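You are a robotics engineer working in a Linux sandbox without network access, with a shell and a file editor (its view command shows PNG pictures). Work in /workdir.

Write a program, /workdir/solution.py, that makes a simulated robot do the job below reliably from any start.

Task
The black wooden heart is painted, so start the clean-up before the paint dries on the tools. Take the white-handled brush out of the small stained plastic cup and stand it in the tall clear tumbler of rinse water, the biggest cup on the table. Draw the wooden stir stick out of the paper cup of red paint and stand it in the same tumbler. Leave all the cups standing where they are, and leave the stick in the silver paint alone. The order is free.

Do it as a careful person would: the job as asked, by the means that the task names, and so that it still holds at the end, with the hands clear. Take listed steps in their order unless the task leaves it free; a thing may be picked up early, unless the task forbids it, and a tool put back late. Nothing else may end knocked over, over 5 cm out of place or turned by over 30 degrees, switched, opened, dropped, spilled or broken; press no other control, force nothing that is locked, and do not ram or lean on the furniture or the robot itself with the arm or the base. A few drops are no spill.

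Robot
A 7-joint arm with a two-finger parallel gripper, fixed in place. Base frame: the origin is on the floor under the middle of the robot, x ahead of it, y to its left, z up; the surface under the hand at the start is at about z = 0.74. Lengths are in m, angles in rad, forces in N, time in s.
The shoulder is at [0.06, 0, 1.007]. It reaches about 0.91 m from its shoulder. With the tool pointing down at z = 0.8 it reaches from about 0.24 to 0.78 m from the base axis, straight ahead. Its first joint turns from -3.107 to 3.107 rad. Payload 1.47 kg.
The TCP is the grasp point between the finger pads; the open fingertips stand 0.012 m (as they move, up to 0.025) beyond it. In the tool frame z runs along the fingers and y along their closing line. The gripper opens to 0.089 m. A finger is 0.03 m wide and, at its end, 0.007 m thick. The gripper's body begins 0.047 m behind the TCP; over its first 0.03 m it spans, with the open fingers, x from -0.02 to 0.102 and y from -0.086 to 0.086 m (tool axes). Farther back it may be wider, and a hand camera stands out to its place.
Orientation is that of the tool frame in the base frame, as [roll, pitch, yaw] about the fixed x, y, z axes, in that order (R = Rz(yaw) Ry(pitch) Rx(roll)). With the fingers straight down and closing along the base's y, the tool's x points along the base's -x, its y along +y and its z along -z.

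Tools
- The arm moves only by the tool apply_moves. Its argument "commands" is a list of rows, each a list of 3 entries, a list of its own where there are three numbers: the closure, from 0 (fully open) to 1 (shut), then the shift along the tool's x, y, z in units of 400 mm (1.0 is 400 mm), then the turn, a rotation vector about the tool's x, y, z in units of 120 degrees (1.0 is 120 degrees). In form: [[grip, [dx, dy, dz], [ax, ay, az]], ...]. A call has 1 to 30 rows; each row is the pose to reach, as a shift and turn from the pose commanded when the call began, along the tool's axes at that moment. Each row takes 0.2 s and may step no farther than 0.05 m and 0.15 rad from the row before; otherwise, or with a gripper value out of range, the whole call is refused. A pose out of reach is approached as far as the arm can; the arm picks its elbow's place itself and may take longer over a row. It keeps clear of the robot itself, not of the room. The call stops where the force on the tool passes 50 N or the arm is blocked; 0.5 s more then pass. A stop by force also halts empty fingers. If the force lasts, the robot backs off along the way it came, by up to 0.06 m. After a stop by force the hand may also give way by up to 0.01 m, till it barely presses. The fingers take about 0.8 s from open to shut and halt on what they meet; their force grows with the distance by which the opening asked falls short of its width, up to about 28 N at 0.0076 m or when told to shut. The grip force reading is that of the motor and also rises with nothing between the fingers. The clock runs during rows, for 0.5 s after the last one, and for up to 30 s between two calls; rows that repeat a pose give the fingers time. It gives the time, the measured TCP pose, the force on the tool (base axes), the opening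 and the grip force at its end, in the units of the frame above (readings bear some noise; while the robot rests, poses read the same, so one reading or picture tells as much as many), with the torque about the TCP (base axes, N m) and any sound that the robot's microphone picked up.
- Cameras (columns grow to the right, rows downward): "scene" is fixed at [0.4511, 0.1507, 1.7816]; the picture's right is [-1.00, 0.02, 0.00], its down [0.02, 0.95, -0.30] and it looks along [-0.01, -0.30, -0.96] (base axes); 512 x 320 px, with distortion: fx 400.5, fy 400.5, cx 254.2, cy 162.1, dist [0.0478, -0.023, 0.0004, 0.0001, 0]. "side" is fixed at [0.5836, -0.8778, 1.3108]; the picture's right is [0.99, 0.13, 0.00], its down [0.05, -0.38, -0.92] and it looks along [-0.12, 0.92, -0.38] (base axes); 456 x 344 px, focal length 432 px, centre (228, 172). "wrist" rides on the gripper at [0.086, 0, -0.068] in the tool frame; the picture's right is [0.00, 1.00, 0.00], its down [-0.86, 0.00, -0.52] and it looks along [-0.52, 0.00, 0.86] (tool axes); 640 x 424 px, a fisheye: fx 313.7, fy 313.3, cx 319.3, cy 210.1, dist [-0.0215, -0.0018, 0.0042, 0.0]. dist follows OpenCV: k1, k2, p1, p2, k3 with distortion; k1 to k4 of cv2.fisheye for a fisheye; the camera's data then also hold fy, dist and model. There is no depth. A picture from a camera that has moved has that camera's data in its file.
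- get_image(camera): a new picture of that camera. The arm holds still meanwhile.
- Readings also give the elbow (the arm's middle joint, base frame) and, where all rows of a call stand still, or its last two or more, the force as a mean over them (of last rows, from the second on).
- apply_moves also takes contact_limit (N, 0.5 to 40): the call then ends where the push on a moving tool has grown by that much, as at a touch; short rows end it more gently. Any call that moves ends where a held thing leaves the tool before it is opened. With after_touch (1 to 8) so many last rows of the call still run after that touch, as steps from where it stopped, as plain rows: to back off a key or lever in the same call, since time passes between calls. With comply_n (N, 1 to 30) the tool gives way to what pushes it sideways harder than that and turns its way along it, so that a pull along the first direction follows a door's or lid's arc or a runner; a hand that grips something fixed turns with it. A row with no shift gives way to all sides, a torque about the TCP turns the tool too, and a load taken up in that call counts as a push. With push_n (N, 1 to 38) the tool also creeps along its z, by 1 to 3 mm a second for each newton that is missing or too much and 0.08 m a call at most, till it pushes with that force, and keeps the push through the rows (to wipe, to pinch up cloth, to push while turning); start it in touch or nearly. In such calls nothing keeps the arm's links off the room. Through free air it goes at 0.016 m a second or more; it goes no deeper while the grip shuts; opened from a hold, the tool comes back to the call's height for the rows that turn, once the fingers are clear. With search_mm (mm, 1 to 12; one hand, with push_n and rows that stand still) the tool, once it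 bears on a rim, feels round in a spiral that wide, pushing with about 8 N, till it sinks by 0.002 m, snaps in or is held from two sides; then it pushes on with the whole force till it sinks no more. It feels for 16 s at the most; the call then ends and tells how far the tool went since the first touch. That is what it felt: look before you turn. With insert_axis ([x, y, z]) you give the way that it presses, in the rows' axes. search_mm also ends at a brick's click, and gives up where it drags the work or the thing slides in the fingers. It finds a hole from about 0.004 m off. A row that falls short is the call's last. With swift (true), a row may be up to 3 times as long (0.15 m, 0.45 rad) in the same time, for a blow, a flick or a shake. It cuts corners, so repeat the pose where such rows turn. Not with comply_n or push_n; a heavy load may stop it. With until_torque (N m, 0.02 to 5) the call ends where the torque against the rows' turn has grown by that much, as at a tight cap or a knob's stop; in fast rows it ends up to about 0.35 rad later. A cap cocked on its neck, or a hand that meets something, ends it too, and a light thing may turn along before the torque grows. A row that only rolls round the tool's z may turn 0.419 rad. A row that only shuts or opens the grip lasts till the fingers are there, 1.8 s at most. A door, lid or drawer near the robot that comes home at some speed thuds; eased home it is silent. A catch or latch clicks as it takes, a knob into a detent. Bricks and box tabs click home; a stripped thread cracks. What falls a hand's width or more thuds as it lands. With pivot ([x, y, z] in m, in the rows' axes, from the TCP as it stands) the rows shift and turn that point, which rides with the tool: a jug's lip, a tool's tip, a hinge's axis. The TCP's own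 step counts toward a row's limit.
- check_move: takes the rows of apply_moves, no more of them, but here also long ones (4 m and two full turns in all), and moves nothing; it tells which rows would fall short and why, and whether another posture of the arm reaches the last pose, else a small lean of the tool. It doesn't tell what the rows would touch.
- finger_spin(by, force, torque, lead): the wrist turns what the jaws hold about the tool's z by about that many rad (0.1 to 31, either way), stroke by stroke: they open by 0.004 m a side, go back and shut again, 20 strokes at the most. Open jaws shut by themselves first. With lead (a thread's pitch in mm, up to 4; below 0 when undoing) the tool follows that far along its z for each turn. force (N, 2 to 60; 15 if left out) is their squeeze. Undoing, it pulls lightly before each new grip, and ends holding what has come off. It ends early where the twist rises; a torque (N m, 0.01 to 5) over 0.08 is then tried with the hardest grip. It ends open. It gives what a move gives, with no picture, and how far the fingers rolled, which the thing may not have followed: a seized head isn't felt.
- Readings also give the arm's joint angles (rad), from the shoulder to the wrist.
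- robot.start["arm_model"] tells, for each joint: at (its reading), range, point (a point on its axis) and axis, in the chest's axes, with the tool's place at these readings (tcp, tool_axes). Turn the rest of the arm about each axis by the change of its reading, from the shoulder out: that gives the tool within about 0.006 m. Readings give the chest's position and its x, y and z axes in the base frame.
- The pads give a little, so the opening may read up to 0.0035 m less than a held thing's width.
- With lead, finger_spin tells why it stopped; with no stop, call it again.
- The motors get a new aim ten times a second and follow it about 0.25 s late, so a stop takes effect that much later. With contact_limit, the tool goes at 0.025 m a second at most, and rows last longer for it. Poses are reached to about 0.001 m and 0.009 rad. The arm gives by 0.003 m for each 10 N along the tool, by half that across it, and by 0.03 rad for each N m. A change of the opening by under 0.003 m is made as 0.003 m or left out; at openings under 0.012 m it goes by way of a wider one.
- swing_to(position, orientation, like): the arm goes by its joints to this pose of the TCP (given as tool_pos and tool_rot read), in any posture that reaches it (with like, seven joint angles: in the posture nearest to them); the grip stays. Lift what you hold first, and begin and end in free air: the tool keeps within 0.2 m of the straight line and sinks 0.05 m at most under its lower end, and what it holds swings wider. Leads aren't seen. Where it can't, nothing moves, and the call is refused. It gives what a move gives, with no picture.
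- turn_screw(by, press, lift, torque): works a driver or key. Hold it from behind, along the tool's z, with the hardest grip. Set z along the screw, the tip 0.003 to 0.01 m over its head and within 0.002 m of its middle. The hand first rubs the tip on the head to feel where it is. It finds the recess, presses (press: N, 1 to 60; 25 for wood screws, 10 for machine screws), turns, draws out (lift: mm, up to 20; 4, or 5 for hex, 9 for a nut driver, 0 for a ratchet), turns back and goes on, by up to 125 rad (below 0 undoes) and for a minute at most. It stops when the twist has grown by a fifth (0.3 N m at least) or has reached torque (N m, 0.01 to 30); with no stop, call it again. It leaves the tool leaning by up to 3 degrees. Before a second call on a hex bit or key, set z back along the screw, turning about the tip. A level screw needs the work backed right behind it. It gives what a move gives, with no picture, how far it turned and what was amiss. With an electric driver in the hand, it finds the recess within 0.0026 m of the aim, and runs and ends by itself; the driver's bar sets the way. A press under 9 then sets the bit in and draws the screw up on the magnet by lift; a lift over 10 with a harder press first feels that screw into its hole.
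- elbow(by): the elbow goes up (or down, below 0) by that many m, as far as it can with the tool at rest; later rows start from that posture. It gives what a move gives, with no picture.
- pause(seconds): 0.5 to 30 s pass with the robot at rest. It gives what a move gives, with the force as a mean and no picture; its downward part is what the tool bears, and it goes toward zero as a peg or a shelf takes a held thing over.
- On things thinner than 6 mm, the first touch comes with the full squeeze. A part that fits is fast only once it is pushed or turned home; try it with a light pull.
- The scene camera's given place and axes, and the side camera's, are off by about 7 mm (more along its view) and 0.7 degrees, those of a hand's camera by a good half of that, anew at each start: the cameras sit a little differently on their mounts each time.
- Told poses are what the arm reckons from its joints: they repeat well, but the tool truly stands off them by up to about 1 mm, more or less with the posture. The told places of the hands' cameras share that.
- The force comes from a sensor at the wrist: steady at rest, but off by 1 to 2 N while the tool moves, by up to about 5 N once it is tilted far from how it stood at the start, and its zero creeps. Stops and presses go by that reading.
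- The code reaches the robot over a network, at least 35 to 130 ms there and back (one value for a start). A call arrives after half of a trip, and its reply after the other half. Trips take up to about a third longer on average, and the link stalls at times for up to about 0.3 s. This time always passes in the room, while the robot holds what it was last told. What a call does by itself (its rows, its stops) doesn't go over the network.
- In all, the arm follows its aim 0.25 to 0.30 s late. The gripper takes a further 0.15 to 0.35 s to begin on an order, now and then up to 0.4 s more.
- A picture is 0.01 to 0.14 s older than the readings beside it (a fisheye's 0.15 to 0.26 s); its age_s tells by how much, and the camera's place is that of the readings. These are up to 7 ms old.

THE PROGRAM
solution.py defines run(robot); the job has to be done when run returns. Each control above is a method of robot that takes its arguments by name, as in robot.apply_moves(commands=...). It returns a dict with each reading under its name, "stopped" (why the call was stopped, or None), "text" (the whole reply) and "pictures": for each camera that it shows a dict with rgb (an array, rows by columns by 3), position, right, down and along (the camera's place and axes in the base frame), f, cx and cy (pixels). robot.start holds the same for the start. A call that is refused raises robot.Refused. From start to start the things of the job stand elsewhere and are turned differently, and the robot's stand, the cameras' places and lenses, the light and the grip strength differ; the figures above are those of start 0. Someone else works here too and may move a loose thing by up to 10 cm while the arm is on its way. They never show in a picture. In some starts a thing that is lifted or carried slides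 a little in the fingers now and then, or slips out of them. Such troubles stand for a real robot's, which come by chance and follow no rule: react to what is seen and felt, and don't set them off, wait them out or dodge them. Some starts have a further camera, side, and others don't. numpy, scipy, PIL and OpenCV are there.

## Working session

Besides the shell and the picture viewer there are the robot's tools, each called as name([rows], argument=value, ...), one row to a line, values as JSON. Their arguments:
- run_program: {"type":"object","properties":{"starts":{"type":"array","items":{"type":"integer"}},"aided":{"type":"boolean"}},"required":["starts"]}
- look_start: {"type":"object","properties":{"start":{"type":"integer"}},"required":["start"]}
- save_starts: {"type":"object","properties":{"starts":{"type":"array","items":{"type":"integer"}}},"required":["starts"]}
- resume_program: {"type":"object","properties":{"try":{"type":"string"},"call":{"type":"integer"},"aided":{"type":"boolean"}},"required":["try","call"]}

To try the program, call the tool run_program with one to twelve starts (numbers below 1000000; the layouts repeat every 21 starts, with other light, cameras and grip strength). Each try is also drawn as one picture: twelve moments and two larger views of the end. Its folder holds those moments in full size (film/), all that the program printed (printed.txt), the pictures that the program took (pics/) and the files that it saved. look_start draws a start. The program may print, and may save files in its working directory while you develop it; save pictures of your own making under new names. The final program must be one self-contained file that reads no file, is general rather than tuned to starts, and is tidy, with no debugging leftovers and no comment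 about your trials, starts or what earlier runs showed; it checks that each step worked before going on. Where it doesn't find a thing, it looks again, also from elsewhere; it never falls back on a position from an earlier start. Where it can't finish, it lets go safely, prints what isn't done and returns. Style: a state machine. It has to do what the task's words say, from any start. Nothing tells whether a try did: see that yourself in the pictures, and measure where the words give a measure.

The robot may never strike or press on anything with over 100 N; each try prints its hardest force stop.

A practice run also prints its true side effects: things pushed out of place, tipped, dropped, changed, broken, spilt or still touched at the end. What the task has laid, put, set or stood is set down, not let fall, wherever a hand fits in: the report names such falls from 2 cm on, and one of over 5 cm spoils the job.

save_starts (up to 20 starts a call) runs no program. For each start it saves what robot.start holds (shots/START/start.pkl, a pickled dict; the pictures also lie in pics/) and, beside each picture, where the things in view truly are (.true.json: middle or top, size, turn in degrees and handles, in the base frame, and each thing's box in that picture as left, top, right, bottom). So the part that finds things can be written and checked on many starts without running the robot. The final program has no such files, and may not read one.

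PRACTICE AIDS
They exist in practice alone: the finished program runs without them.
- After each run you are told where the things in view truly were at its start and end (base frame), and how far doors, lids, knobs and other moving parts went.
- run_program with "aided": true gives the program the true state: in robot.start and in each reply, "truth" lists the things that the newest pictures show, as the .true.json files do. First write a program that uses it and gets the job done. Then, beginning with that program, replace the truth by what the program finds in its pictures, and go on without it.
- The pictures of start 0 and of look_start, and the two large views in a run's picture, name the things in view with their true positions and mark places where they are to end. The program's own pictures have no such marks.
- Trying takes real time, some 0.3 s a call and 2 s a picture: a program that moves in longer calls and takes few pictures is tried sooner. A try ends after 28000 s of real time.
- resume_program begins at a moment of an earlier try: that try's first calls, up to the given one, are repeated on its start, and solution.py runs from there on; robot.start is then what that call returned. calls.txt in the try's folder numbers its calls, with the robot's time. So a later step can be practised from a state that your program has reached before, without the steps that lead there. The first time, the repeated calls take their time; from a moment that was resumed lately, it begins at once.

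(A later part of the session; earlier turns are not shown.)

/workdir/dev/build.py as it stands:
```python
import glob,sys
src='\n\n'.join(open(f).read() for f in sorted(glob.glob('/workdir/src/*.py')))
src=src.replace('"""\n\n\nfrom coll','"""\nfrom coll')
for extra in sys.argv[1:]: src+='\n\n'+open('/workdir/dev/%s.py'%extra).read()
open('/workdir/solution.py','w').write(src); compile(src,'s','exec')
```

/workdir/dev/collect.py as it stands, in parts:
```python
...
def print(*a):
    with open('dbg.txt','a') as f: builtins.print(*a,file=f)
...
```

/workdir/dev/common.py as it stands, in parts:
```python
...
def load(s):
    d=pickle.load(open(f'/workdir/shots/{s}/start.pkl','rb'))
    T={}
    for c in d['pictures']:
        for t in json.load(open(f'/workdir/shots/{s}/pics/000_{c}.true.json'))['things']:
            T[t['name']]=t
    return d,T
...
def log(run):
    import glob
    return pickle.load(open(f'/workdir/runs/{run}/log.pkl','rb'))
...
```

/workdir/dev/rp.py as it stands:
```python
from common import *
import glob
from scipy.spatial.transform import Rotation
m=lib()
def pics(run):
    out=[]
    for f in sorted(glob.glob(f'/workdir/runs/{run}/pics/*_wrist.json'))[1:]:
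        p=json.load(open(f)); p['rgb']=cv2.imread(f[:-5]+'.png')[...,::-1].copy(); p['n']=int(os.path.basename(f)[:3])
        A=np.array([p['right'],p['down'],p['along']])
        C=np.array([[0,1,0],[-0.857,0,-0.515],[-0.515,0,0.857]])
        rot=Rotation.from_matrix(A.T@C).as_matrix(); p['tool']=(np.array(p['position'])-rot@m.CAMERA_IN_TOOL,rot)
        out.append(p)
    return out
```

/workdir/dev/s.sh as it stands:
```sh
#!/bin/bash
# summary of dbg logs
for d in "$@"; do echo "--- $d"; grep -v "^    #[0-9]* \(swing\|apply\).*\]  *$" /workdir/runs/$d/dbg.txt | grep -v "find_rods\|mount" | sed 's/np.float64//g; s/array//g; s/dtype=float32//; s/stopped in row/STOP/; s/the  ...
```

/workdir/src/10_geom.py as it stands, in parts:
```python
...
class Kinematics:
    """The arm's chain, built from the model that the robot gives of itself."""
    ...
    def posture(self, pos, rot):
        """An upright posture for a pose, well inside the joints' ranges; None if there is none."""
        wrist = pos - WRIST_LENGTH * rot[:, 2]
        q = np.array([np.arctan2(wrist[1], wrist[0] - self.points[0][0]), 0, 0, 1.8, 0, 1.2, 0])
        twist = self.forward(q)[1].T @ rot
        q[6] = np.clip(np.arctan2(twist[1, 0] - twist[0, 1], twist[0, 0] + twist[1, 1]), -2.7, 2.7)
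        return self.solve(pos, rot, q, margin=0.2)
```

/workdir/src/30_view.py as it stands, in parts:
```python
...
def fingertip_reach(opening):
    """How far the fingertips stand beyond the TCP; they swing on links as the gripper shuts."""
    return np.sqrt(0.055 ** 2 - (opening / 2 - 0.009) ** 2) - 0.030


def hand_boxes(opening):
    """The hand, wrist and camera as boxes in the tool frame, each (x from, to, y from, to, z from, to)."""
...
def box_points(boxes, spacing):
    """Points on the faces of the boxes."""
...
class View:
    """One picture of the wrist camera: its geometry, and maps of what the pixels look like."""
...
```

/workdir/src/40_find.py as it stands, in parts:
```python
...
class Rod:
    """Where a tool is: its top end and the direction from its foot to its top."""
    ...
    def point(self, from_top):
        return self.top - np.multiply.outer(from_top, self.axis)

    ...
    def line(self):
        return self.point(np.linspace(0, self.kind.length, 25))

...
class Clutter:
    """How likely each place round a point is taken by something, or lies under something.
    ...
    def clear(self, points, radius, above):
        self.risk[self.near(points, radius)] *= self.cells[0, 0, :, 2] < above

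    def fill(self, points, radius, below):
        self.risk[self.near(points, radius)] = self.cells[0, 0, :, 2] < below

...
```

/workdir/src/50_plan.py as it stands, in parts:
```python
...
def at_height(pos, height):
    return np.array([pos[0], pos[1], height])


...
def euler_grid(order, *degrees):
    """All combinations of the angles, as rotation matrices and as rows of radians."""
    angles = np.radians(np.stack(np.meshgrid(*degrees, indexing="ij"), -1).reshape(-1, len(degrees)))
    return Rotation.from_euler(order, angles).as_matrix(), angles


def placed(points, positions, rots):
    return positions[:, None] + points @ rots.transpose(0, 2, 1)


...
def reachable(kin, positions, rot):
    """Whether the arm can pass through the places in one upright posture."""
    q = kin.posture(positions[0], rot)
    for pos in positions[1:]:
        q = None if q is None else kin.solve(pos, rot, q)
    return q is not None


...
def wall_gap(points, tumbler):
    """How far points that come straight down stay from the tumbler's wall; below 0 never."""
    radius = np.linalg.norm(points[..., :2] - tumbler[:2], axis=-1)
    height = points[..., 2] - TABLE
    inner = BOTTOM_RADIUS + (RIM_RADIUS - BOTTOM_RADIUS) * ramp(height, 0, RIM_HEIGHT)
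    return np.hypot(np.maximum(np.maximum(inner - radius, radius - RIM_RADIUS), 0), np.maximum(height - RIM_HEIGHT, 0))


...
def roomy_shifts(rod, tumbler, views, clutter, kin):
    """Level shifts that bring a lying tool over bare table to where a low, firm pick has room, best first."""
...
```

```bash
cd /workdir; W=200 dev/s.sh 041_start152 | tail -30; W=200 dev/s.sh 041_start153 | grep -v follow | tail -40; grep -rl "dropped" runs/*/*.txt | head
```

```text
== locate stir stick 9.2
 find_rod 1.2s ('stir stick', '0.78 mid [ 0.626 -0.152 0.787] ax [-0.24 -0.54 0.81] err [-0.0008 0.0024 -0.0045]')
== approach stir stick 25.2
 find_shift 0.1s (([ 0. , -0.002, 0. ], ), (0.793957757258456))
 pick z [ 0.179 0.4055 -0.8964] x [0.362 0.82 0.4432] slant 10.0
== grasp stir stick 32.5
== draw stir stick 36.6
== carry stir stick 40.4
HOOK slip stir stick 0.25
{'name': 'red stir stick', 'centre': [0.452, -0.252, 0.741], 'size': [0.01, 0.002, 0.114], 'yaw': -46.0, 'tilt': 90, 'foot_top_z': [0.74, 0.742]} [ 0.386 -0.24 0.74 ]
== confirm stir stick 47.5
 follow_tumbler 0.4s ('0.70', ([-3., -1.]), 'err', ([0., 2.]))
 find_standing 2.5s ('stir stick', None)
== survey stir stick 54.2
 find_rod 21.0s ('stir stick', '0.71 mid [ 0.454 -0.249 0.732] ax [-0.71 -0.7 -0. ] err [ 0.002 0.0035 -0.0088]')
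 find_rod 18.9s ('brush', '0.73 mid [ 0.873 -0.065 0.814] ax [-0.01 0.5 0.87] err [0.0009 0.0019 0.0003]')
 find_tumblers 5.8s ([0.46, 0.25, 0.23], ([ 0.386, -0.238, 0.74 ]), ([0.003, 0.005]))
== locate stir stick 64.2
 find_rod 1.5s ('stir stick', '0.85 mid [ 0.453 -0.25 0.736] ax [-0.73 -0.69 -0.02] err [ 0.0007 0.0023 -0.005 ]')
== approach stir stick 83.6
 pick z [ 0.179 0.4055 -0.8964] x [0.362 0.82 0.4432] slant 67.0
== drag stir stick 83.6
== approach stir stick 83.6
 pick z [ 0.179 0.4055 -0.8964] x [0.362 0.82 0.4432] slant 67.0
== drag stir stick 83.6
== approach stir stick 83.6
 pick z [ 0.179 0.4055 -0.8964] x [0.362 0.82 0.4432] slant 55.0
== choose brush 83.6
== locate brush 83.6
== choose 83.6
== grasp stir stick 35.0
== draw stir stick 39.4
== carry stir stick 43.3
HOOK slip stir stick 0.25
{'name': 'red stir stick', 'centre': [0.406, -0.154, 0.741], 'size': [0.01, 0.002, 0.114], 'yaw': -49.0, 'tilt': 90, 'foot_top_z': [0.74, 0.742]} [ 0.366 -0.082 0.74 ]
== confirm stir stick 49.9
 find_standing 2.9s ('stir stick', None)
== survey stir stick 59.4
 find_rod 10.0s ('stir stick', '0.76 mid [ 0.408 -0.149 0.735] ax [-0.76 -0.65 -0.03] err [ 0.0023 0.0048 -0.0058]')
 find_rod 18.7s ('brush', '0.75 mid [ 0.824 -0.014 0.814] ax [0. 0.51 0.86] err [0.0015 0.0027 0.0005]')
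 find_tumblers 7.4s ([0.51, 0.27, 0.19], ([ 0.366, -0.08 , 0.74 ]), ([-0. , 0.003]))
== locate stir stick 71.6
 find_rod 5.5s ('stir stick', '0.87 mid [ 0.407 -0.15 0.737] ax [-0.76 -0.65 -0.03] err [ 0.0006 0.0037 -0.0036]')
== approach stir stick 89.2
 pick z [ 0.2043 0.3784 -0.9028] x [0.4289 0.7945 0.43 ] slant 68.0
== drag stir stick 89.2
 #53 apply 110.2 [0.3719, -0.1745, 0.7701] [-0.7, 0.2, 0.0, 2.5, 0.5, 0.7, 0.7] 0.0 [0.2, -0.6, 0.8] STOP 7: touch
== locate stir stick 114.2
 find_rod 2.1s ('stir stick', '0.89 mid [ 0.529 -0.153 0.738] ax [-0.77 -0.64 -0. ] err [ 0.002 0.0042 -0.0027]')
== approach stir stick 123.7
 pick z [ 0.2043 0.3784 -0.9028] x [0.4289 0.7945 0.43 ] slant 67.0
== drag stir stick 123.7
== approach stir stick 123.7
 find_shift 0.1s (([0.002, 0. , 0. ], ), (0.6902045263911144))
 pick z [ 0.3853 0.3233 -0.8643] x [-0.6621 -0.5555 -0.5029] slant 60.0
== grasp stir stick 141.2
 #69 apply 146.6 [0.5044, -0.1752, 0.7687] [-0.6, 0.3, 0.1, 2.3, 1.0, 0.5, 1.0] 0.0357 [-0.1, -0.8, 0.9] STOP 5: touch
== draw stir stick 148.2
== carry stir stick 152.6
 inhand middle true [-0.0125 -0.0006 0.0404] est [-0.0134 -0.0001 0.0434]
 place z [-0.5332 -0.3077 -0.788 ] x [-0.6824 -0.3942 0.6156] axis [-0.3244 -0.1873 0.9272] foot [0.0146 0.0084 0.02 ]
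== lower stir stick 157.6
 inhand middle true [-0.0116 -0.0007 0.0402] est [-0.0134 -0.0001 0.0434]
 inhand middle true [-0.0115 -0.0002 0.0407] est [-0.0134 -0.0001 0.0434]
== release stir stick 167.8
== confirm stir stick 171.2
 find_standing 1.4s ('stir stick', '0.76 mid [ 0.364 -0.082 0.787] ax [-0.56 -0.27 0.78] err [ 0.0004 0.0027 -0.003 ]')
== choose brush 182.6
== locate brush 182.6
== choose 182.6
```

```bash
cd /workdir; for f in $(grep -l " gf " runs/*/dbg.txt); do echo == $f; cut -c1-190 $f | head -60; done
```

```text
== runs/031_start154/dbg.txt
70 0 0 0.024 z 0.7687 w 0.0095 gf 28.0 F 2.6 | 0.0095 0.0095 0.0
70 0.002 0 0.024 z 0.7686 w 0.0095 gf 27.7 F 5.5 | 0.0095 0.0095 0.0
70 0 0.0085 0.024 z 0.7919 w 0.008 gf 0.1 F 0.1 | 0.008 0.008 0.008 0.008 tilt 90
80 0 0 0.024 z 0.7896 w 0.0 gf 22.8 F 0.0 | 0.0
80 0.002 0 0.024 z 0.7871 w 0.0 gf 22.4 F 0.1 | 0.0
90 0 0 0.024 z 0.7799 w 0.0 gf 23.1 F 0.1 | 0.0
90 0.002 0 0.024 z 0.7773 w 0.0 gf 22.6 F 0.2 | 0.0
85 0.002 0 0.024 z 0.7764 w 0.0 gf 22.5 F 0.0 | 0.0
55 0 0 0.024 z 0.778 w 0.0 gf 22.6 F 0.6 | 0.0
55 0.002 0 0.024 z 0.777 w 0.0 gf 23.1 F 0.0 | 0.0
45 0.002 0 0.024 z 0.7786 w 0.0 gf 22.6 F -0.3 | 0.0
70 0 0 0.024 z 0.7778 w 0.0 gf 22.6 F 0.1 | 0.0
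70 0.003 0 0.024 z 0.7775 w 0.0 gf 23.0 F -0.2 | 0.0
70 0 0 0.04 z 0.777 w 0.0 gf 23.4 F 0.3 | 0.0
== runs/032_start154/dbg.txt
70 0 0 0.024 [ 0.405 -0.198] -28.0 90 z 0.7687 w 0.0095 gf 28.0 F 2.6 | 0.0095 0.0095
70 0 0.008 0.024 [ 0.379 -0.372] -36.0 90 z 0.7686 w 0.0095 gf 20.9 F -0.1 | 0.0095 0.0095 0.0125 0.008
80 0 0 0.024 [ 0.378 -0.369] -40.0 90 z 0.7673 w 0.0095 gf 28.0 F 0.8 | 0.0095 0.0095 0.0095 0.0095 0.0095 0.0095
80 0.002 0 0.024 [ 0.379 -0.374] -37.0 90 z 0.7671 w 0.0095 gf 27.8 F 4.7 | 0.0095 0.0095 0.0095 0.0095 0.0095 0.0095
90 0 0 0.024 [ 0.381 -0.372] -37.0 90 z 0.7659 w 0.0 gf 21.7 F 3.4 | 0.0
90 0.002 0 0.024 [ 0.385 -0.374] -35.0 90 z 0.7659 w 0.0 gf 22.1 F 6.7 | 0.0
85 0.002 0 0.024 [ 0.389 -0.376] -35.0 90 z 0.7669 w 0.0 gf 21.7 F 6.9 | 0.0
55 0 0 0.024 [ 0.391 -0.376] -34.0 90 z 0.7697 w 0.0087 gf 28.4 F 1.0 | 0.0087 0.0087 0.0087 0.0087 0.0087 0.0
55 0.002 0 0.024 [ 0.369 -0.369] 152.0 90 z 0.7689 w 0.0095 gf 27.9 F 4.6 | 0.0095 0.0095 0.0095 0.0095 0.0095 0.0095
45 0.002 0 0.024 [ 0.38  -0.372] 143.0 90 z 0.7686 w 0.0095 gf 27.8 F 4.0 | 0.0095 0.0095 0.0095 0.0095 0.0095 0.0095
70 0 0 0.024 [ 0.38  -0.372] 143.0 90 z 0.7686 w 0.0095 gf 27.9 F 0.6 | 0.0095 0.0095 0.0095 0.0095 0.0095 0.0095
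70 0.003 0 0.024 [ 0.38  -0.373] 144.0 90 z 0.7686 w 0.0095 gf 28.3 F 5.7 | 0.0095 0.0095 0.0095 0.0095 0.0095 0.0095
70 0 0 0.04 [ 0.381 -0.372] 143.0 90 z 0.7686 w 0.0095 gf 28.2 F 0.7 | 0.0095 0.0095 0.0095 0.0095 0.0095 0.0095
== runs/033_start154/dbg.txt
70 0 0 0.024 [ 0.405 -0.198] -28.0 90 z 0.7688 w 0.0095 gf 28.0 F 2.1 | 0.0095 0.0095
70 0 0 0.024 [ 0.381 -0.373] -38.0 90 z 0.7686 w 0.0095 gf 28.4 F 0.9 | 0.0095 0.0095 0.0
70 0.002 0 0.024 [ 0.379 -0.371] -30.0 90 z 0.7686 w 0.0095 gf 28.1 F 4.8 | 0.0095 0.0095 0.0095 0.0
70 0.005 0 0.024 [ 0.366 -0.346] -5.0 90 z 0.7685 w 0.0095 gf 27.9 F 10.6 | 0.0095 0.0095 0.0
45 0 0 0.024 [ 0.38  -0.369] -36.0 90 z 0.7685 w 0.0095 gf 28.0 F 0.8 | 0.0095 0.0095 0.0095 0.0095 0.0095
45 0.002 0 0.024 [ 0.379 -0.372] -36.0 90 z 0.7682 w 0.0095 gf 27.9 F 4.2 | 0.0095 0.0095 0.0095 0.0095 0.0095
78 0.002 0 0.024 [ 0.38  -0.373] -37.0 90 z 0.7675 w 0.0095 gf 27.7 F 4.6 | 0.0095 0.0095 0.0095 0.0095 0.0095
70 0 0 0.024 [ 0.381 -0.372] -37.0 90 z 0.7686 w 0.0095 gf 27.9 F 0.3 | 0.0095 0.0095 0.0095 0.0095 0.0
70 0.002 0 0.024 [ 0.393 -0.381] -24.0 90 z 0.7687 w 0.0095 gf 28.0 F 3.6 | 0.0095 0.0095 0.0095 0.0095 0.0095
70 0.005 0 0.024 [ 0.381 -0.372] -37.0 90 z 0.7685 w 0.0095 gf 27.8 F 10.2 | 0.0095 0.0095 0.0095 0.0095 0.0095
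45 0 0 0.024 [ 0.38  -0.371] -35.0 90 z 0.7686 w 0.0095 gf 28.3 F 0.3 | 0.0095 0.0095 0.0095 0.0084
45 0.002 0 0.024 [ 0.38 -0.37] -38.0 90 z 0.7683 w 0.0095 gf 28.1 F 4.7 | 0.0095 0.0095 0.0095 0.0095 0.0095
78 0.002 0 0.024 [ 0.382 -0.373] -38.0 90 z 0.7674 w 0.0095 gf 28.1 F 4.8 | 0.0095 0.0095 0.0
70 0 0 0.024 [ 0.324 -0.33 ] -153.0 90 z 0.7687 w 0.0095 gf 28.0 F 0.9 | 0.0095 0.0
70 0.002 0 0.024 [ 0.353 -0.347] 178.0 90 z 0.7685 w 0.0095 gf 28.1 F 4.2 | 0.0095 0.0095 0.0095 0.0095 0.0095
70 0.005 0 0.024 [ 0.381 -0.373] 143.0 90 z 0.7685 w 0.0095 gf 27.8 F 9.9 | 0.0095 0.0095 0.0095 0.0095 0.0095
45 0 0 0.024 [ 0.38  -0.371] 145.0 90 z 0.7684 w 0.0095 gf 28.0 F -0.4 | 0.0095 0.0095 0.0095 0.0095 0.0095
45 0.002 0 0.024 [ 0.38  -0.374] 143.0 90 z 0.7684 w 0.0095 gf 27.9 F 5.0 | 0.0095 0.0095 0.0095 0.0095 0.0095
78 0.002 0 0.024 [ 0.381 -0.372] 141.0 90 z 0.7675 w 0.0095 gf 28.4 F 5.2 | 0.0095 0.0095 0.0095 0.0095 0.0095
70 0 0 0.024 [ 0.382 -0.372] 142.0 90 z 0.7688 w 0.0095 gf 28.2 F 0.6 | 0.0095 0.0095 0.0095 0.0
70 0.002 0 0.024 [ 0.376 -0.367] 138.0 90 z 0.7686 w 0.0095 gf 27.6 F 4.8 | 0.0095 0.0095 0.0
70 0.005 0 0.024 [ 0.412 -0.394] -73.0 90 z 0.7685 w 0.0095 gf 26.8 F 9.1 | 0.0095 0.0095 0.0095 0.0095 0.0095
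45 0 0 0.024 [ 0.379 -0.372] -35.0 90 z 0.7683 w 0.0095 gf 27.3 F -0.2 | 0.0095 0.0095 0.0095 0.0095 0.0095
45 0.002 0 0.024 [ 0.378 -0.373] -35.0 90 z 0.7682 w 0.0095 gf 27.8 F 4.4 | 0.0095 0.0095 0.0095 0.0095 0.0095
78 0.002 0 0.024 [ 0.381 -0.373] -38.0 90 z 0.7676 w 0.0095 gf 28.5 F 4.3 | 0.0095 0.0095 0.0095 0.0095 0.0095
70 0 0 0.024 [ 0.38  -0.373] -37.0 90 z 0.7685 w 0.0095 gf 28.1 F 0.2 | 0.0095 0.0095 0.0095 0.0095 0.0095
70 0.002 0 0.024 [ 0.382 -0.374] -39.0 90 z 0.7688 w 0.0095 gf 28.2 F 5.0 | 0.0095 0.0095 0.0095 0.0095 0.0
70 0.005 0 0.024 [ 0.381 -0.372] -34.0 90 z 0.7684 w 0.0095 gf 27.9 F 9.2 | 0.0095 0.0
45 0 0 0.024 [ 0.395 -0.375] -34.0 90 z 0.7684 w 0.0095 gf 28.0 F -0.2 | 0.0095 0.0095 0.0095 0.0095 0.0095
45 0.002 0 0.024 [ 0.38  -0.373] -37.0 90 z 0.7685 w 0.0095 gf 27.5 F 4.0 | 0.0095 0.0095 0.0095 0.0095 0.0095
78 0.002 0 0.024 [ 0.38  -0.373] -37.0 90 z 0.7674 w 0.0095 gf 27.6 F 4.7 | 0.0095 0.0095 0.0095 0.0
70 0 0 0.024 [ 0.396 -0.375] -27.0 90 z 0.7686 w 0.0095 gf 28.2 F 0.3 | 0.0095 0.0095 0.0095 0.0
70 0.002 0 0.024 [ 0.387 -0.378] -52.0 90 z 0.7684 w 0.0095 gf 28.0 F 4.9 | 0.0095 0.0095 0.0095 0.0095 0.0095
70 0.005 0 0.024 [ 0.379 -0.372] -34.0 90 z 0.7685 w 0.0095 gf 28.2 F 10.5 | 0.0095 0.0095 0.0
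45 0 0 0.024 [ 0.409 -0.371] -25.0 90 z 0.7685 w 0.0095 gf 27.9 F -0.2 | 0.0095 0.0095 0.0095 0.0095 0.0095
45 0.002 0 0.024 [ 0.381 -0.374] -39.0 90 z 0.7683 w 0.0095 gf 27.7 F 4.1 | 0.0095 0.0095 0.0
78 0.002 0 0.024 [ 0.381 -0.373] -36.0 90 z 0.7675 w 0.0091 gf 27.9 F 5.0 | 0.0091 0.0091 0.0091 0.0091 0.0091
70 0 0 0.024 [ 0.38  -0.374] -37.0 90 z 0.7687 w 0.0095 gf 28.0 F 0.0 | 0.0095 0.0095 0.0095 0.0095 0.0095
70 0.002 0 0.024 [ 0.38  -0.373] -36.0 90 z 0.7682 w 0.0019 gf 24.0 F 4.6 | 0.0019
70 0.005 0 0.024 [ 0.378 -0.369] -125.0 90 z 0.7678 w 0.0 gf 20.5 F 10.8 | 0.0
45 0 0 0.024 [ 0.378 -0.369] -125.0 90 z 0.7682 w 0.0 gf 22.6 F -0.6 | 0.0
45 0.002 0 0.024 [ 0.378 -0.369] -125.0 90 z 0.768 w 0.0 gf 22.5 F 3.4 | 0.0
78 0.002 0 0.024 [ 0.378 -0.369] -125.0 90 z 0.7668 w 0.0 gf 22.1 F 4.0 | 0.0
70 0 0 0.024 [ 0.378 -0.369] -125.0 90 z 0.7688 w 0.0 gf 22.6 F -0.4 | 0.0
70 0.002 0 0.024 [ 0.378 -0.369] -125.0 90 z 0.7679 w 0.0 gf 23.4 F 5.9 | 0.0
70 0.005 0 0.024 [ 0.378 -0.369] -125.0 90 z 0.7679 w 0.0011 gf 1.6 F 12.0 | 0.0004
45 0 0 0.024 [ 0.378 -0.369] -125.0 90 z 0.7683 w 0.0 gf 22.4 F -0.7 | 0.0
45 0.002 0 0.024 [ 0.378 -0.369] -125.0 90 z 0.7678 w 0.0 gf 22.6 F 3.5 | 0.0
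78 0.002 0 0.024 [ 0.378 -0.369] -125.0 90 z 0.7669 w 0.0 gf 21.6 F 3.9 | 0.0
70 0 0 0.024 [ 0.378 -0.369] -125.0 90 z 0.7685 w 0.0 gf 22.3 F -0.1 | 0.0
70 0.002 0 0.024 [ 0.378 -0.369] -125.0 90 z 0.7679 w 0.0 gf 22.9 F 4.8 | 0.0
70 0.005 0 0.024 [ 0.378 -0.369] -125.0 90 z 0.768 w 0.0 gf 22.6 F -0.2 | 0.0
45 0 0 0.024 [ 0.378 -0.369] -125.0 90 z 0.7682 w 0.0 gf 23.1 F -0.7 | 0.0
45 0.002 0 0.024 [ 0.378 -0.369] -125.0 90 z 0.7678 w 0.0 gf 22.9 F 4.0 | 0.0
78 0.002 0 0.024 [ 0.378 -0.369] -125.0 90 z 0.7668 w 0.0 gf 22.9 F 4.3 | 0.0
== runs/035_start170/dbg.txt
every row is in reach
start 43.7 [0.547, -0.1777, 1.0518] w 0.0095 gf 28.0  [(array([ 0.006 , -0.0003,  0.0415]), -22.0, 36)]
go 46.6 [0.2975, -0.1493, 1.051] w 0.0095 gf 28.1  [(array([ 0.0067, -0.0001,  0.0412]), -29.0, 36)]
back 48.6 [0.5479, -0.1769, 1.0527] w 0.0095 gf 28.2  [(array([ 0.0053, -0.0004,  0.0433]), -29.0, 35)]
go 50.7 [0.2951, -0.1463, 1.0512] w 0.0095 gf 27.5  [(array([ 0.0044, -0.0002,  0.0444]), -29.0, 34)]
back 53.5 [0.5466, -0.1782, 1.0518] w 0.0095 gf 27.8  [(array([ 0.0047, -0.0008,  0.0443]), -29.0, 34)]
go 56.4 [0.2976, -0.1481, 1.0512] w 0.0095 gf 27.6  [(array([ 0.0044, -0.0001,  0.0457]), -29.0, 34)]
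back 59.2 [0.5467, -0.1768, 1.0528] w 0.0095 gf 27.5  [(array([ 0.0028, -0.0003,  0.0488]), -29.0, 32)]
```

```bash
cd /workdir; cat runs/041_start156/calls.txt | sed -n '50,62p;100,108p' | cut -c1-250; cat runs/041_start156/printed.txt; grep -n "HOOK\|slipped" runs/03[0-3]_*/printed.txt | cut -c1-90 | awk -F: '{print $1}' | sort | uniq -c
```

```text
50 92.6 s apply_moves
51 99.2 s apply_moves
52 102.6 s apply_moves
53 102.6 s get_image
54 103.5 s apply_moves
55 106.3 s apply_moves
56 108.1 s apply_moves
57 109.7 s apply_moves
58 111.0 s apply_moves
59 113.0 s apply_moves
60 115.0 s apply_moves
61 118.3 s swing_to
62 118.3 s get_image
100 203.3 s apply_moves
101 204.9 s apply_moves
102 206.6 s apply_moves
103 208.4 s apply_moves
104 210.6 s apply_moves
105 213.3 s swing_to
106 213.4 s get_image
107 215.3 s swing_to
108 215.4 s get_image
The stir stick slipped out of the fingers; looking for it.
The stir stick slipped out of the fingers; looking for it.
The stir stick slipped out of the fingers; looking for it.
The stir stick slipped out of the fingers; looking for it.
The stir stick slipped out of the fingers; looking for it.
Leaving the stir stick: too many attempts.
NOT DONE: the stir stick is not seen standing in the tumbler.
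NOT DONE: the brush is not seen standing in the tumbler.
      3 runs/030_start152/printed.txt
      5 runs/030_start154/printed.txt
      1 runs/030_start157/printed.txt
      1 runs/030_start158/printed.txt
      1 runs/030_start159/printed.txt
      1 runs/030_start160/printed.txt
```

```bash
cd /workdir; python3 dev/build.py shim; for d in 037_start151 037_start170 036_start170 036_start151; do echo $d; cat runs/$d/printed.txt; done
```

```text
037_start151
NOT DONE: the stir stick is not seen standing in the tumbler.
NOT DONE: the brush is not seen standing in the tumbler.
037_start170
NOT DONE: the stir stick is not seen standing in the tumbler.
NOT DONE: the brush is not seen standing in the tumbler.
036_start170
NOT DONE: the stir stick is not seen standing in the tumbler.
NOT DONE: the brush is not seen standing in the tumbler.
036_start151
NOT DONE: the stir stick is not seen standing in the tumbler.
NOT DONE: the brush is not seen standing in the tumbler.
```

run_program(starts=[151,170], aided=true)

```text
start 151: the program ran to its end; ended at 129 s after 87 calls; force stops 0; side effects: none; picture: runs/042_start151/film.png
truly, at the start (base frame, m): art brush middle [0.822, -0.067, 0.814], turned 179.0 degrees; rinse cup middle [0.229, -0.063, 0.795], turned 163.0 degrees; red stir stick middle [0.577, -0.154, 0.791], turned -20.0 degrees; gold paint flip lid middle [0.532, -0.354, 0.836], turned to -0.0 degrees (shut 0.0, open 150.0); gold paint cap middle [0.532, -0.354, 0.824], turned -1.0 degrees; pearl paint flip lid middle [0.557, -0.298, 0.836], turned to -0.0 degrees (shut 0.0, open 150.0)
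truly, at the end (base frame, m): art brush middle [0.23, -0.079, 0.814], turned -30.0 degrees; rinse cup middle [0.229, -0.063, 0.795], turned 163.0 degrees; red stir stick middle [0.224, -0.066, 0.79], turned -5.0 degrees; pearl paint flip lid middle [0.557, -0.298, 0.836], turned to -0.0 degrees (shut 0.0, open 150.0); pearl paint cap middle [0.557, -0.298, 0.824], turned -5.0 degrees; gold paint flip lid middle [0.532, -0.354, 0.836], turned to -0.0 degrees (shut 0.0, open 150.0); gold paint cap middle [0.532, -0.354, 0.824], turned -1.0 degrees; red paint cup middle [0.585, -0.139, 0.768], turned -6.0 degrees
truly, parts that move: gold paint flip lid turns from 0 (shut) to 150 (open) degrees: -0 at the start, -0 to -0 on the way, -0 at the end; pearl paint flip lid turns from 0 (shut) to 150 (open) degrees: -0 at the start, -0 to -0 on the way, -0 at the end
The stir stick stands in the tumbler.
The brush stands in the tumbler.

start 170: the program ran to its end; ended at 126 s after 82 calls; force stops 0; side effects: none; picture: runs/042_start170/film.png
truly, at the start (base frame, m): art brush middle [0.872, -0.067, 0.814], turned 179.0 degrees; rinse cup middle [0.294, -0.139, 0.795], turned 117.0 degrees; red stir stick middle [0.627, -0.154, 0.791], turned -20.0 degrees; red paint tube middle [0.673, -0.04, 0.83], turned 173.0 degrees; pearl paint flip lid middle [0.607, -0.298, 0.836], turned to -0.0 degrees (shut 0.0, open 150.0); pearl paint cap middle [0.607, -0.298, 0.824], turned -5.0 degrees; red paint cup middle [0.635, -0.139, 0.768], turned -6.0 degrees; gold paint flip lid middle [0.582, -0.354, 0.836], turned to -0.0 degrees (shut 0.0, open 150.0); gold paint cap middle [0.582, -0.354, 0.824], turned -1.0 degrees; pearl paint bottle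 middle [0.607, -0.298, 0.784], turned -5.0 degrees; texture paste tube middle [0.73, -0.011, 0.837], turned 169.0 degrees; tube cap middle [0.673, -0.04, 0.751], turned 173.0 degrees; gold paint cup middle [0.697, -0.158, 0.768], turned -10.0 degrees; gold paint bottle middle [0.582, -0.354, 0.784], turned -1.0 degrees
truly, at the end (base frame, m): art brush middle [0.306, -0.162, 0.82], turned -80.0 degrees; rinse cup middle [0.294, -0.139, 0.795], turned 117.0 degrees; red stir stick middle [0.293, -0.135, 0.791], turned 168.0 degrees; pearl paint flip lid middle [0.607, -0.298, 0.836], turned to -0.0 degrees (shut 0.0, open 150.0); pearl paint cap middle [0.607, -0.298, 0.824], turned -5.0 degrees; red paint cup middle [0.638, -0.14, 0.768], turned -12.0 degrees; red paint tube middle [0.673, -0.04, 0.83], turned 173.0 degrees
truly, parts that move: pearl paint flip lid turns from 0 (shut) to 150 (open) degrees: -0 at the start, -0 to -0 on the way, -0 at the end; gold paint flip lid turns from 0 (shut) to 150 (open) degrees: -0 at the start, -0 to -0 on the way, -0 at the end
The stir stick stands in the tumbler.
The brush stands in the tumbler.
```

```bash
cd /workdir; sed -e 's/^TRIALS=.*/TRIALS=[(45,0,0,.024)]+[(45,0,0,.024),(45,0.002,0,.024),(45,0,0.008,.024),(45,0.002,0.008,.024),(35,0.002,0,.024)]*7/' dev/pinch.py > dev/pinch2.py; python3 dev/build.py pinch2; sed -n '46,56p' runs/041_start156/calls.txt; grep -n "#5[0-5] " runs/041_start156/dbg.txt | cut -c1-140
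```

```text
46 84.3 s swing_to
47 84.3 s get_image
48 90.3 s swing_to
49 90.4 s check_move
50 92.6 s apply_moves
51 99.2 s apply_moves
52 102.6 s apply_moves
53 102.6 s get_image
54 103.5 s apply_moves
55 106.3 s apply_moves
56 108.1 s apply_moves
63:    #50 apply 92.6 [0.4337, -0.2597, 1.0102] [-1.0, 0.5, 0.1, 1.4, 0.7, 2.0, -2.4] 0.0356 [0.4, 0.4, -0.6]  
64:    #51 apply 99.2 [0.4345, -0.2598, 0.8612] [-1.0, 0.7, 0.0, 1.6, 0.6, 1.8, -2.6] 0.0356 [0.2, 0.4, -0.8]  
65:    #52 apply 102.6 [0.4335, -0.2603, 0.7924] [-1.0, 0.8, 0.0, 1.5, 0.6, 1.7, -2.7] 0.0356 [0.3, 0.4, -0.9]  
69:    #54 apply 103.5 [0.4344, -0.2601, 0.7924] [-1.0, 0.8, 0.0, 1.6, 0.6, 1.7, -2.7] 0.0356 [0.1, 0.3, -0.6]  
70:    #55 apply 106.3 [0.4389, -0.2164, 0.768] [-0.9, 0.8, 0.0, 1.7, 0.6, 1.5, -2.7] 0.0356 [0.1, 0.3, -0.9]  
```

resume_program(try="041_start156", call=53, aided=true)

```text
start 156: the program ran to its end; ended at 704 s after 477 calls; force stops 0; side effects: none; picture: runs/043_start156/film.png
truly, at the start (base frame, m): art brush middle [0.822, -0.017, 0.814], turned 179.0 degrees; rinse cup middle [0.266, -0.061, 0.795], turned 17.0 degrees; red stir stick middle [0.577, -0.104, 0.791], turned -20.0 degrees; gold paint flip lid middle [0.532, -0.304, 0.836], turned to -0.0 degrees (shut 0.0, open 150.0); gold paint cap middle [0.532, -0.304, 0.824], turned -1.0 degrees; pearl paint flip lid middle [0.557, -0.248, 0.836], turned to -0.0 degrees (shut 0.0, open 150.0); pearl paint cap middle [0.557, -0.248, 0.824], turned -5.0 degrees; gold paint bottle middle [0.532, -0.304, 0.784], turned -1.0 degrees; pearl paint bottle middle [0.557, -0.248, 0.784], turned -5.0 degrees
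truly, at the end (base frame, m): art brush middle [0.822, -0.017, 0.814], turned 179.0 degrees; rinse cup middle [0.266, -0.061, 0.795], turned 17.0 degrees; red stir stick middle [0.38, -0.369, 0.741], turned -36.0 degrees; gold paint cap middle [0.532, -0.304, 0.824], turned -1.0 degrees; gold paint flip lid middle [0.532, -0.304, 0.836], turned to -0.0 degrees (shut 0.0, open 150.0); gold paint bottle middle [0.532, -0.304, 0.784], turned -1.0 degrees; pearl paint flip lid middle [0.557, -0.248, 0.836], turned to -0.0 degrees (shut 0.0, open 150.0); pearl paint cap middle [0.557, -0.248, 0.824], turned -5.0 degrees; pearl paint bottle middle [0.557, -0.248, 0.784], turned -5.0 degrees; portion cup middle [0.691, -0.449, 0.766], turned 157.0 degrees; portion cup middle [0.694, -0.321, 0.766], turned 161.0 degrees; red paint cup middle [0.585, -0.089, 0.768], turned -6.0 degrees; craft brush middle [0.448, -0.778, 0.744], turned 180.0 degrees; painted heart middle [0.747, -0.407, 0.795], turned -90.0 degrees; gold paint cup middle [0.647, -0.108, 0.768], turned -10.0 degrees
truly, parts that move: gold paint flip lid turns from 0 (shut) to 150 (open) degrees: -0 at the start, -0 to -0 on the way, -0 at the end; pearl paint flip lid turns from 0 (shut) to 150 (open) degrees: -0 at the start, -0 to -0 on the way, -0 at the end
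```

```bash
cd /workdir; cut -c1-150 runs/043_start156/dbg.txt
```

```text
45 0 0 0.024 [ 0.442 -0.185] -6.0 90 z 0.7689 w 0.0096 gf 27.7 F 0.4 | 0.0096 0.0
45 0 0 0.024 [ 0.433 -0.218] 0.0 90 z 0.7687 w 0.0096 gf 28.1 F 0.7 | 0.0096 0.0096 0.0
45 0.002 0 0.024 [ 0.38  -0.369] -43.0 90 z 0.7686 w 0.0096 gf 28.5 F 4.1 | 0.0096 0.0096 0.0096 0.0
45 0 0.008 0.024 [ 0.382 -0.369] -29.0 90 z 0.7688 w 0.0096 gf 19.2 F 0.6 | 0.0096 0.0096 0.0081
45 0.002 0.008 0.024 [ 0.379 -0.374] -36.0 90 z 0.7687 w 0.0096 gf 19.4 F 4.5 | 0.0096 0.0096 0.0096 0.0096 0.0096
35 0.002 0 0.024 [ 0.381 -0.372] -37.0 90 z 0.7669 w 0.0096 gf 27.9 F 3.9 | 0.0096 0.0096 0.0096 0.0
45 0 0 0.024 [ 0.386 -0.375] -69.0 90 z 0.7687 w 0.0096 gf 27.8 F -0.3 | 0.0096 0.0096 0.0
45 0.002 0 0.024 [ 0.384 -0.378] -45.0 90 z 0.7687 w 0.0096 gf 27.9 F 3.2 | 0.0096 0.0096 0.0096 0.0096 0.0
45 0 0.008 0.024 [ 0.366 -0.362] -180.0 90 z 0.7687 w 0.0096 gf 18.0 F 0.0 | 0.0096 0.0096 0.0096 0.0096 0.0096
45 0.002 0.008 0.024 [ 0.38  -0.372] 143.0 90 z 0.7685 w 0.0096 gf 19.2 F 4.1 | 0.0096 0.0096 0.0096 0.0081
35 0.002 0 0.024 [ 0.381 -0.372] 143.0 90 z 0.7671 w 0.0096 gf 27.5 F 4.4 | 0.0096 0.0096 0.0
45 0 0 0.024 [ 0.381 -0.369] 144.0 90 z 0.7687 w 0.0096 gf 27.9 F -0.1 | 0.0096 0.0096 0.0096 0.0
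45 0.002 0 0.024 [ 0.386 -0.37 ] 103.0 90 z 0.7688 w 0.0096 gf 28.1 F 4.4 | 0.0096 0.0096 0.0
45 0 0.008 0.024 [ 0.395 -0.378] -16.0 90 z 0.7689 w 0.0096 gf 19.2 F -0.4 | 0.0096 0.0096 0.0072
45 0.002 0.008 0.024 [ 0.377 -0.376] -37.0 90 z 0.7688 w 0.0096 gf 19.4 F 4.4 | 0.0096 0.0096 0.0096 0.0096 0.0096
35 0.002 0 0.024 [ 0.38  -0.372] -36.0 90 z 0.7668 w 0.0096 gf 27.3 F 3.1 | 0.0096 0.0096 0.0
45 0 0 0.024 [ 0.38  -0.371] -37.0 90 z 0.7688 w 0.0096 gf 28.4 F 0.3 | 0.0096 0.0096 0.0
45 0.002 0 0.024 [ 0.377 -0.367] -49.0 90 z 0.7689 w 0.0096 gf 28.0 F 3.6 | 0.0096 0.0096 0.0096 0.0096 0.0096
45 0 0.008 0.024 [ 0.38  -0.374] -38.0 90 z 0.7692 w 0.0092 gf 19.9 F -0.5 | 0.0092 0.0096 0.0096 0.0096 0.0096
45 0.002 0.008 0.024 [ 0.38  -0.373] -38.0 90 z 0.7686 w 0.0096 gf 19.6 F 4.0 | 0.0096 0.0096 0.0096 0.0096 0.0096
35 0.002 0 0.024 [ 0.38  -0.373] -36.0 90 z 0.7669 w 0.0096 gf 28.1 F 4.8 | 0.0096 0.0096 0.0096 0.0096 0.0096
45 0 0 0.024 [ 0.38  -0.374] -36.0 90 z 0.7689 w 0.0096 gf 28.6 F 0.1 | 0.0096 0.0096 0.0
45 0.002 0 0.024 [ 0.377 -0.368] -37.0 90 z 0.7687 w 0.0096 gf 27.9 F 5.0 | 0.0096 0.0096 0.0096 0.0096 0.0096
45 0 0.008 0.024 [ 0.38  -0.372] -36.0 90 z 0.7687 w 0.0096 gf 19.7 F -0.7 | 0.0096 0.0096 0.0096 0.0096 0.0096
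45 0.002 0.008 0.024 [ 0.379 -0.373] -36.0 90 z 0.7686 w 0.0096 gf 18.5 F 5.5 | 0.0096 0.0096 0.0096 0.0096 0.0096
35 0.002 0 0.024 [ 0.379 -0.372] -37.0 90 z 0.767 w 0.0096 gf 28.3 F 4.3 | 0.0096 0.0096 0.0096 0.0096 0.0096
45 0 0 0.024 [ 0.381 -0.374] -37.0 90 z 0.7687 w 0.0096 gf 28.0 F -0.2 | 0.0096 0.0096 0.0096 0.0096 0.0096
45 0.002 0 0.024 [ 0.379 -0.372] -34.0 90 z 0.7685 w 0.0096 gf 28.4 F 3.9 | 0.0096 0.0096 0.0096 0.0096 0.0096
45 0 0.008 0.024 [ 0.381 -0.372] -38.0 90 z 0.7687 w 0.0096 gf 19.6 F -0.6 | 0.0096 0.0096 0.0096 0.0096 0.0096
45 0.002 0.008 0.024 [ 0.379 -0.375] -36.0 90 z 0.7688 w 0.0096 gf 19.4 F 4.6 | 0.0096 0.0096 0.0096 0.0096 0.0088
35 0.002 0 0.024 [ 0.38 -0.37] -36.0 90 z 0.7668 w 0.0096 gf 27.3 F 4.2 | 0.0096 0.0096 0.0096 0.0096 0.0096
45 0 0 0.024 [ 0.38  -0.373] -38.0 90 z 0.769 w 0.0096 gf 28.1 F -0.2 | 0.0096 0.0096 0.0
45 0.002 0 0.024 [ 0.377 -0.378] -36.0 90 z 0.7688 w 0.0096 gf 27.9 F 4.3 | 0.0096 0.0096 0.0096 0.0096 0.0096
45 0 0.008 0.024 [ 0.38  -0.373] -36.0 90 z 0.7689 w 0.0096 gf 18.8 F -0.7 | 0.0096 0.0096 0.0096 0.0096 0.0081
45 0.002 0.008 0.024 [ 0.374 -0.361] -45.0 90 z 0.7687 w 0.0096 gf 19.2 F 4.4 | 0.0096 0.0096 0.0085
35 0.002 0 0.024 [ 0.38  -0.368] -39.0 90 z 0.767 w 0.0096 gf 27.9 F 4.1 | 0.0096 0.0096 0.0096 0.0096 0.0
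```

```bash
cd /workdir; cat dev/u2.py; cd dev; python3 u2.py 041_start152 029_start152 030_start160
```

```text
import sys,pickle,glob,time
from rp import *
import numpy as np
from itertools import islice
for run in sys.argv[1:]:
    L=pickle.load(open('/workdir/runs/%s/log.pkl'%run,'rb'))
    st=pickle.load(open(sorted(glob.glob('/workdir/shots/*/start.pkl'))[0],'rb')); kin=m.Kinematics(st)
    idx=[i for i,p in enumerate(L) if p['tag']=='locate' and p['rod'][0][2]<0.765]
    i=idx[1]; j=max(k for k in range(1,i) if L[k]['tag']=='survey' and L[k-1]['tag']!='survey')
    allv=[m.View(p,*p['tool'],p['grip'],L[i]['shift']) for p in L[:i+1]]; views=allv[j:]
    rod=m.Rod(m.STICK,*L[i]['rod']); tumbler=L[i]['tumbler']
    def clut(rod):
        cl=m.Clutter(views,rod.top); cl.clear(rod.line(),0.012,rod.top[2]-0.04); cl.fill([tumbler],m.RIM_RADIUS+0.01,m.TABLE+0.12); return cl
    cl=clut(rod)
    sl=lambda r,c:[np.degrees(np.arccos(-p.rot[:,2]@r.axis)).round() for p in islice(m.pick_options(r,tumbler,[],c,kin),1)]
    t=time.time(); sh=m.roomy_shifts(rod,tumbler,allv,cl,kin)
    print(run,rod.top.round(3),rod.axis.round(2),tumbler.round(3),'slant',sl(rod,cl),len(sh),'shifts',sh[:2,:2].round(2).tolist())
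    for d in islice(m.drag_options(rod,sh,tumbler,cl,kin),1):
        r2=rod.transformed(d.end-d.touch)
        print('    ',(d.end-d.touch).round(2),'z',d.rot[:,2].round(2),'%.1fs'%(time.time()-t),'then slant',sl(r2,cl))
041_start152 [ 0.413 -0.288  0.732] [-0.71 -0.7  -0.  ] [ 0.386 -0.238  0.74 ] slant [] 43 shifts [[0.10000000149011612, -0.019999999552965164], [0.10000000149011612, -0.05000000074505806]]
029_start152 [ 0.417 -0.282  0.732] [-0.59 -0.81 -0.  ] [ 0.385 -0.243  0.74 ] slant [] 38 shifts [[0.07999999821186066, -0.05000000074505806], [0.07999999821186066, -0.07999999821186066]]
030_start160 [ 0.273 -0.214  0.739] [-0.78 -0.62 -0.01] [ 0.288 -0.146  0.74 ] slant [] 43 shifts [[0.11999999731779099, -0.019999999552965164], [0.11999999731779099, -0.15000000596046448]]
```

```bash
cd /workdir/dev; cat > u4.py <<'E'
import sys,pickle,glob,time
from rp import *
import numpy as np
for run in sys.argv[1:]:
    L=pickle.load(open('/workdir/runs/%s/log.pkl'%run,'rb'))
    st=pickle.load(open(sorted(glob.glob('/workdir/shots/*/start.pkl'))[0],'rb')); kin=m.Kinematics(st)
    idx=[i for i,p in enumerate(L) if p['tag']=='locate' and p['rod'][0][2]<0.765]
    i=idx[1]; j=max(k for k in range(1,i) if L[k]['tag']=='survey' and L[k-1]['tag']!='survey')
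    allv=[m.View(p,*p['tool'],p['grip'],L[i]['shift']) for p in L[:i+1]]; views=allv[j:]
    rod=m.Rod(m.STICK,*L[i]['rod']); tumbler=L[i]['tumbler']
    cl=m.Clutter(views,rod.top); cl.clear(rod.line(),0.012,rod.top[2]-0.04); cl.fill([tumbler],m.RIM_RADIUS+0.01,m.TABLE+0.12)
    sh=m.roomy_shifts(rod,tumbler,allv,cl,kin)
    print(run,sh[:8,:2].round(2).tolist())
    rots,ang=m.euler_grid("ZY",np.arange(0,360,20),(145,160,200,215))
    corners=rots@(0,0,m.fingertip_reach(0))-0.015*rots[:,:,0]*np.sign(rots[:,2:,0])
    for along in (0.01,0.03,0.052,0.08):
        t=m.at_height(rod.point(along),m.TABLE)-corners
        hand=m.placed(m.box_points(m.hand_boxes(0),0.012),t,rots)
        g=m.wall_gap(hand,tumbler).min(1); ok=(g>0.004)&(hand[...,2].min(1)>m.TABLE-0.002)
        print(along,'max gap %.3f'%g.max(),[(tuple(np.degrees(ang[k]).round().tolist()),round(float(g[k]),3),m.reachable(kin,[m.at_height(t[k],m.TRAVEL_HEIGHT),t[k]],rots[k]),m.kin_ok if 0 else kin.posture(t[k],rots[k]) is not None) for k in np.flatnonzero(ok)])
E
python3 u4.py 041_start152 029_start152 030_start160
```

```text
041_start152 [[0.10000000149011612, -0.019999999552965164], [0.10000000149011612, -0.05000000074505806], [0.11999999731779099, -0.15000000596046448], [0.10000000149011612, -0.07999999821186066], [0.07999999821186066, -0.05000000074505806], [0.07999999821186066, -0.07999999821186066], [0.07999999821186066, -0.10000000149011612], [0.11999999731779099, -0.0]]
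0.01 max gap 0.000 []
0.03 max gap 0.000 []
0.052 max gap 0.002 []
0.08 max gap 0.020 [((0.0, 215.0), 0.005, True, True), ((60.0, 215.0), 0.004, True, True), ((120.0, 145.0), 0.009, True, True), ((140.0, 145.0), 0.02, True, True), ((140.0, 160.0), 0.005, True, True), ((160.0, 145.0), 0.016, True, True), ((160.0, 160.0), 0.013, True, True), ((180.0, 145.0), 0.017, True, True), ((180.0, 160.0), 0.013, True, True), ((200.0, 145.0), 0.016, True, True), ((200.0, 160.0), 0.013, True, True), ((220.0, 145.0), 0.018, True, True), ((220.0, 160.0), 0.013, True, True), ((240.0, 145.0), 0.017, True, True), ((300.0, 215.0), 0.008, True, True)]
029_start152 [[0.07999999821186066, -0.05000000074505806], [0.07999999821186066, -0.07999999821186066], [0.10000000149011612, -0.10000000149011612], [0.07999999821186066, -0.10000000149011612], [0.10000000149011612, -0.019999999552965164], [0.07999999821186066, -0.11999999731779099], [0.07999999821186066, -0.15000000596046448], [0.10000000149011612, -0.05000000074505806]]
0.01 max gap 0.000 []
0.03 max gap 0.000 []
0.052 max gap 0.000 []
0.08 max gap 0.019 [((20.0, 215.0), 0.005, True, True), ((80.0, 215.0), 0.007, True, True), ((140.0, 145.0), 0.015, True, True), ((160.0, 145.0), 0.018, True, True), ((160.0, 160.0), 0.011, True, True), ((180.0, 145.0), 0.015, True, True), ((180.0, 160.0), 0.012, True, True), ((200.0, 145.0), 0.016, True, True), ((200.0, 160.0), 0.012, True, True), ((220.0, 145.0), 0.015, True, True), ((220.0, 160.0), 0.012, True, True), ((240.0, 145.0), 0.019, True, True), ((240.0, 160.0), 0.006, True, True), ((260.0, 145.0), 0.009, True, True), ((320.0, 215.0), 0.004, False, False)]
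030_start160 [[0.11999999731779099, -0.019999999552965164], [0.11999999731779099, -0.15000000596046448], [0.11999999731779099, -0.05000000074505806], [0.11999999731779099, -0.11999999731779099], [0.11999999731779099, -0.10000000149011612], [0.11999999731779099, -0.07999999821186066], [0.10000000149011612, -0.15000000596046448], [0.10000000149011612, -0.05000000074505806]]
0.01 max gap 0.000 []
0.03 max gap 0.000 []
0.052 max gap 0.000 []
0.08 max gap 0.000 []
```

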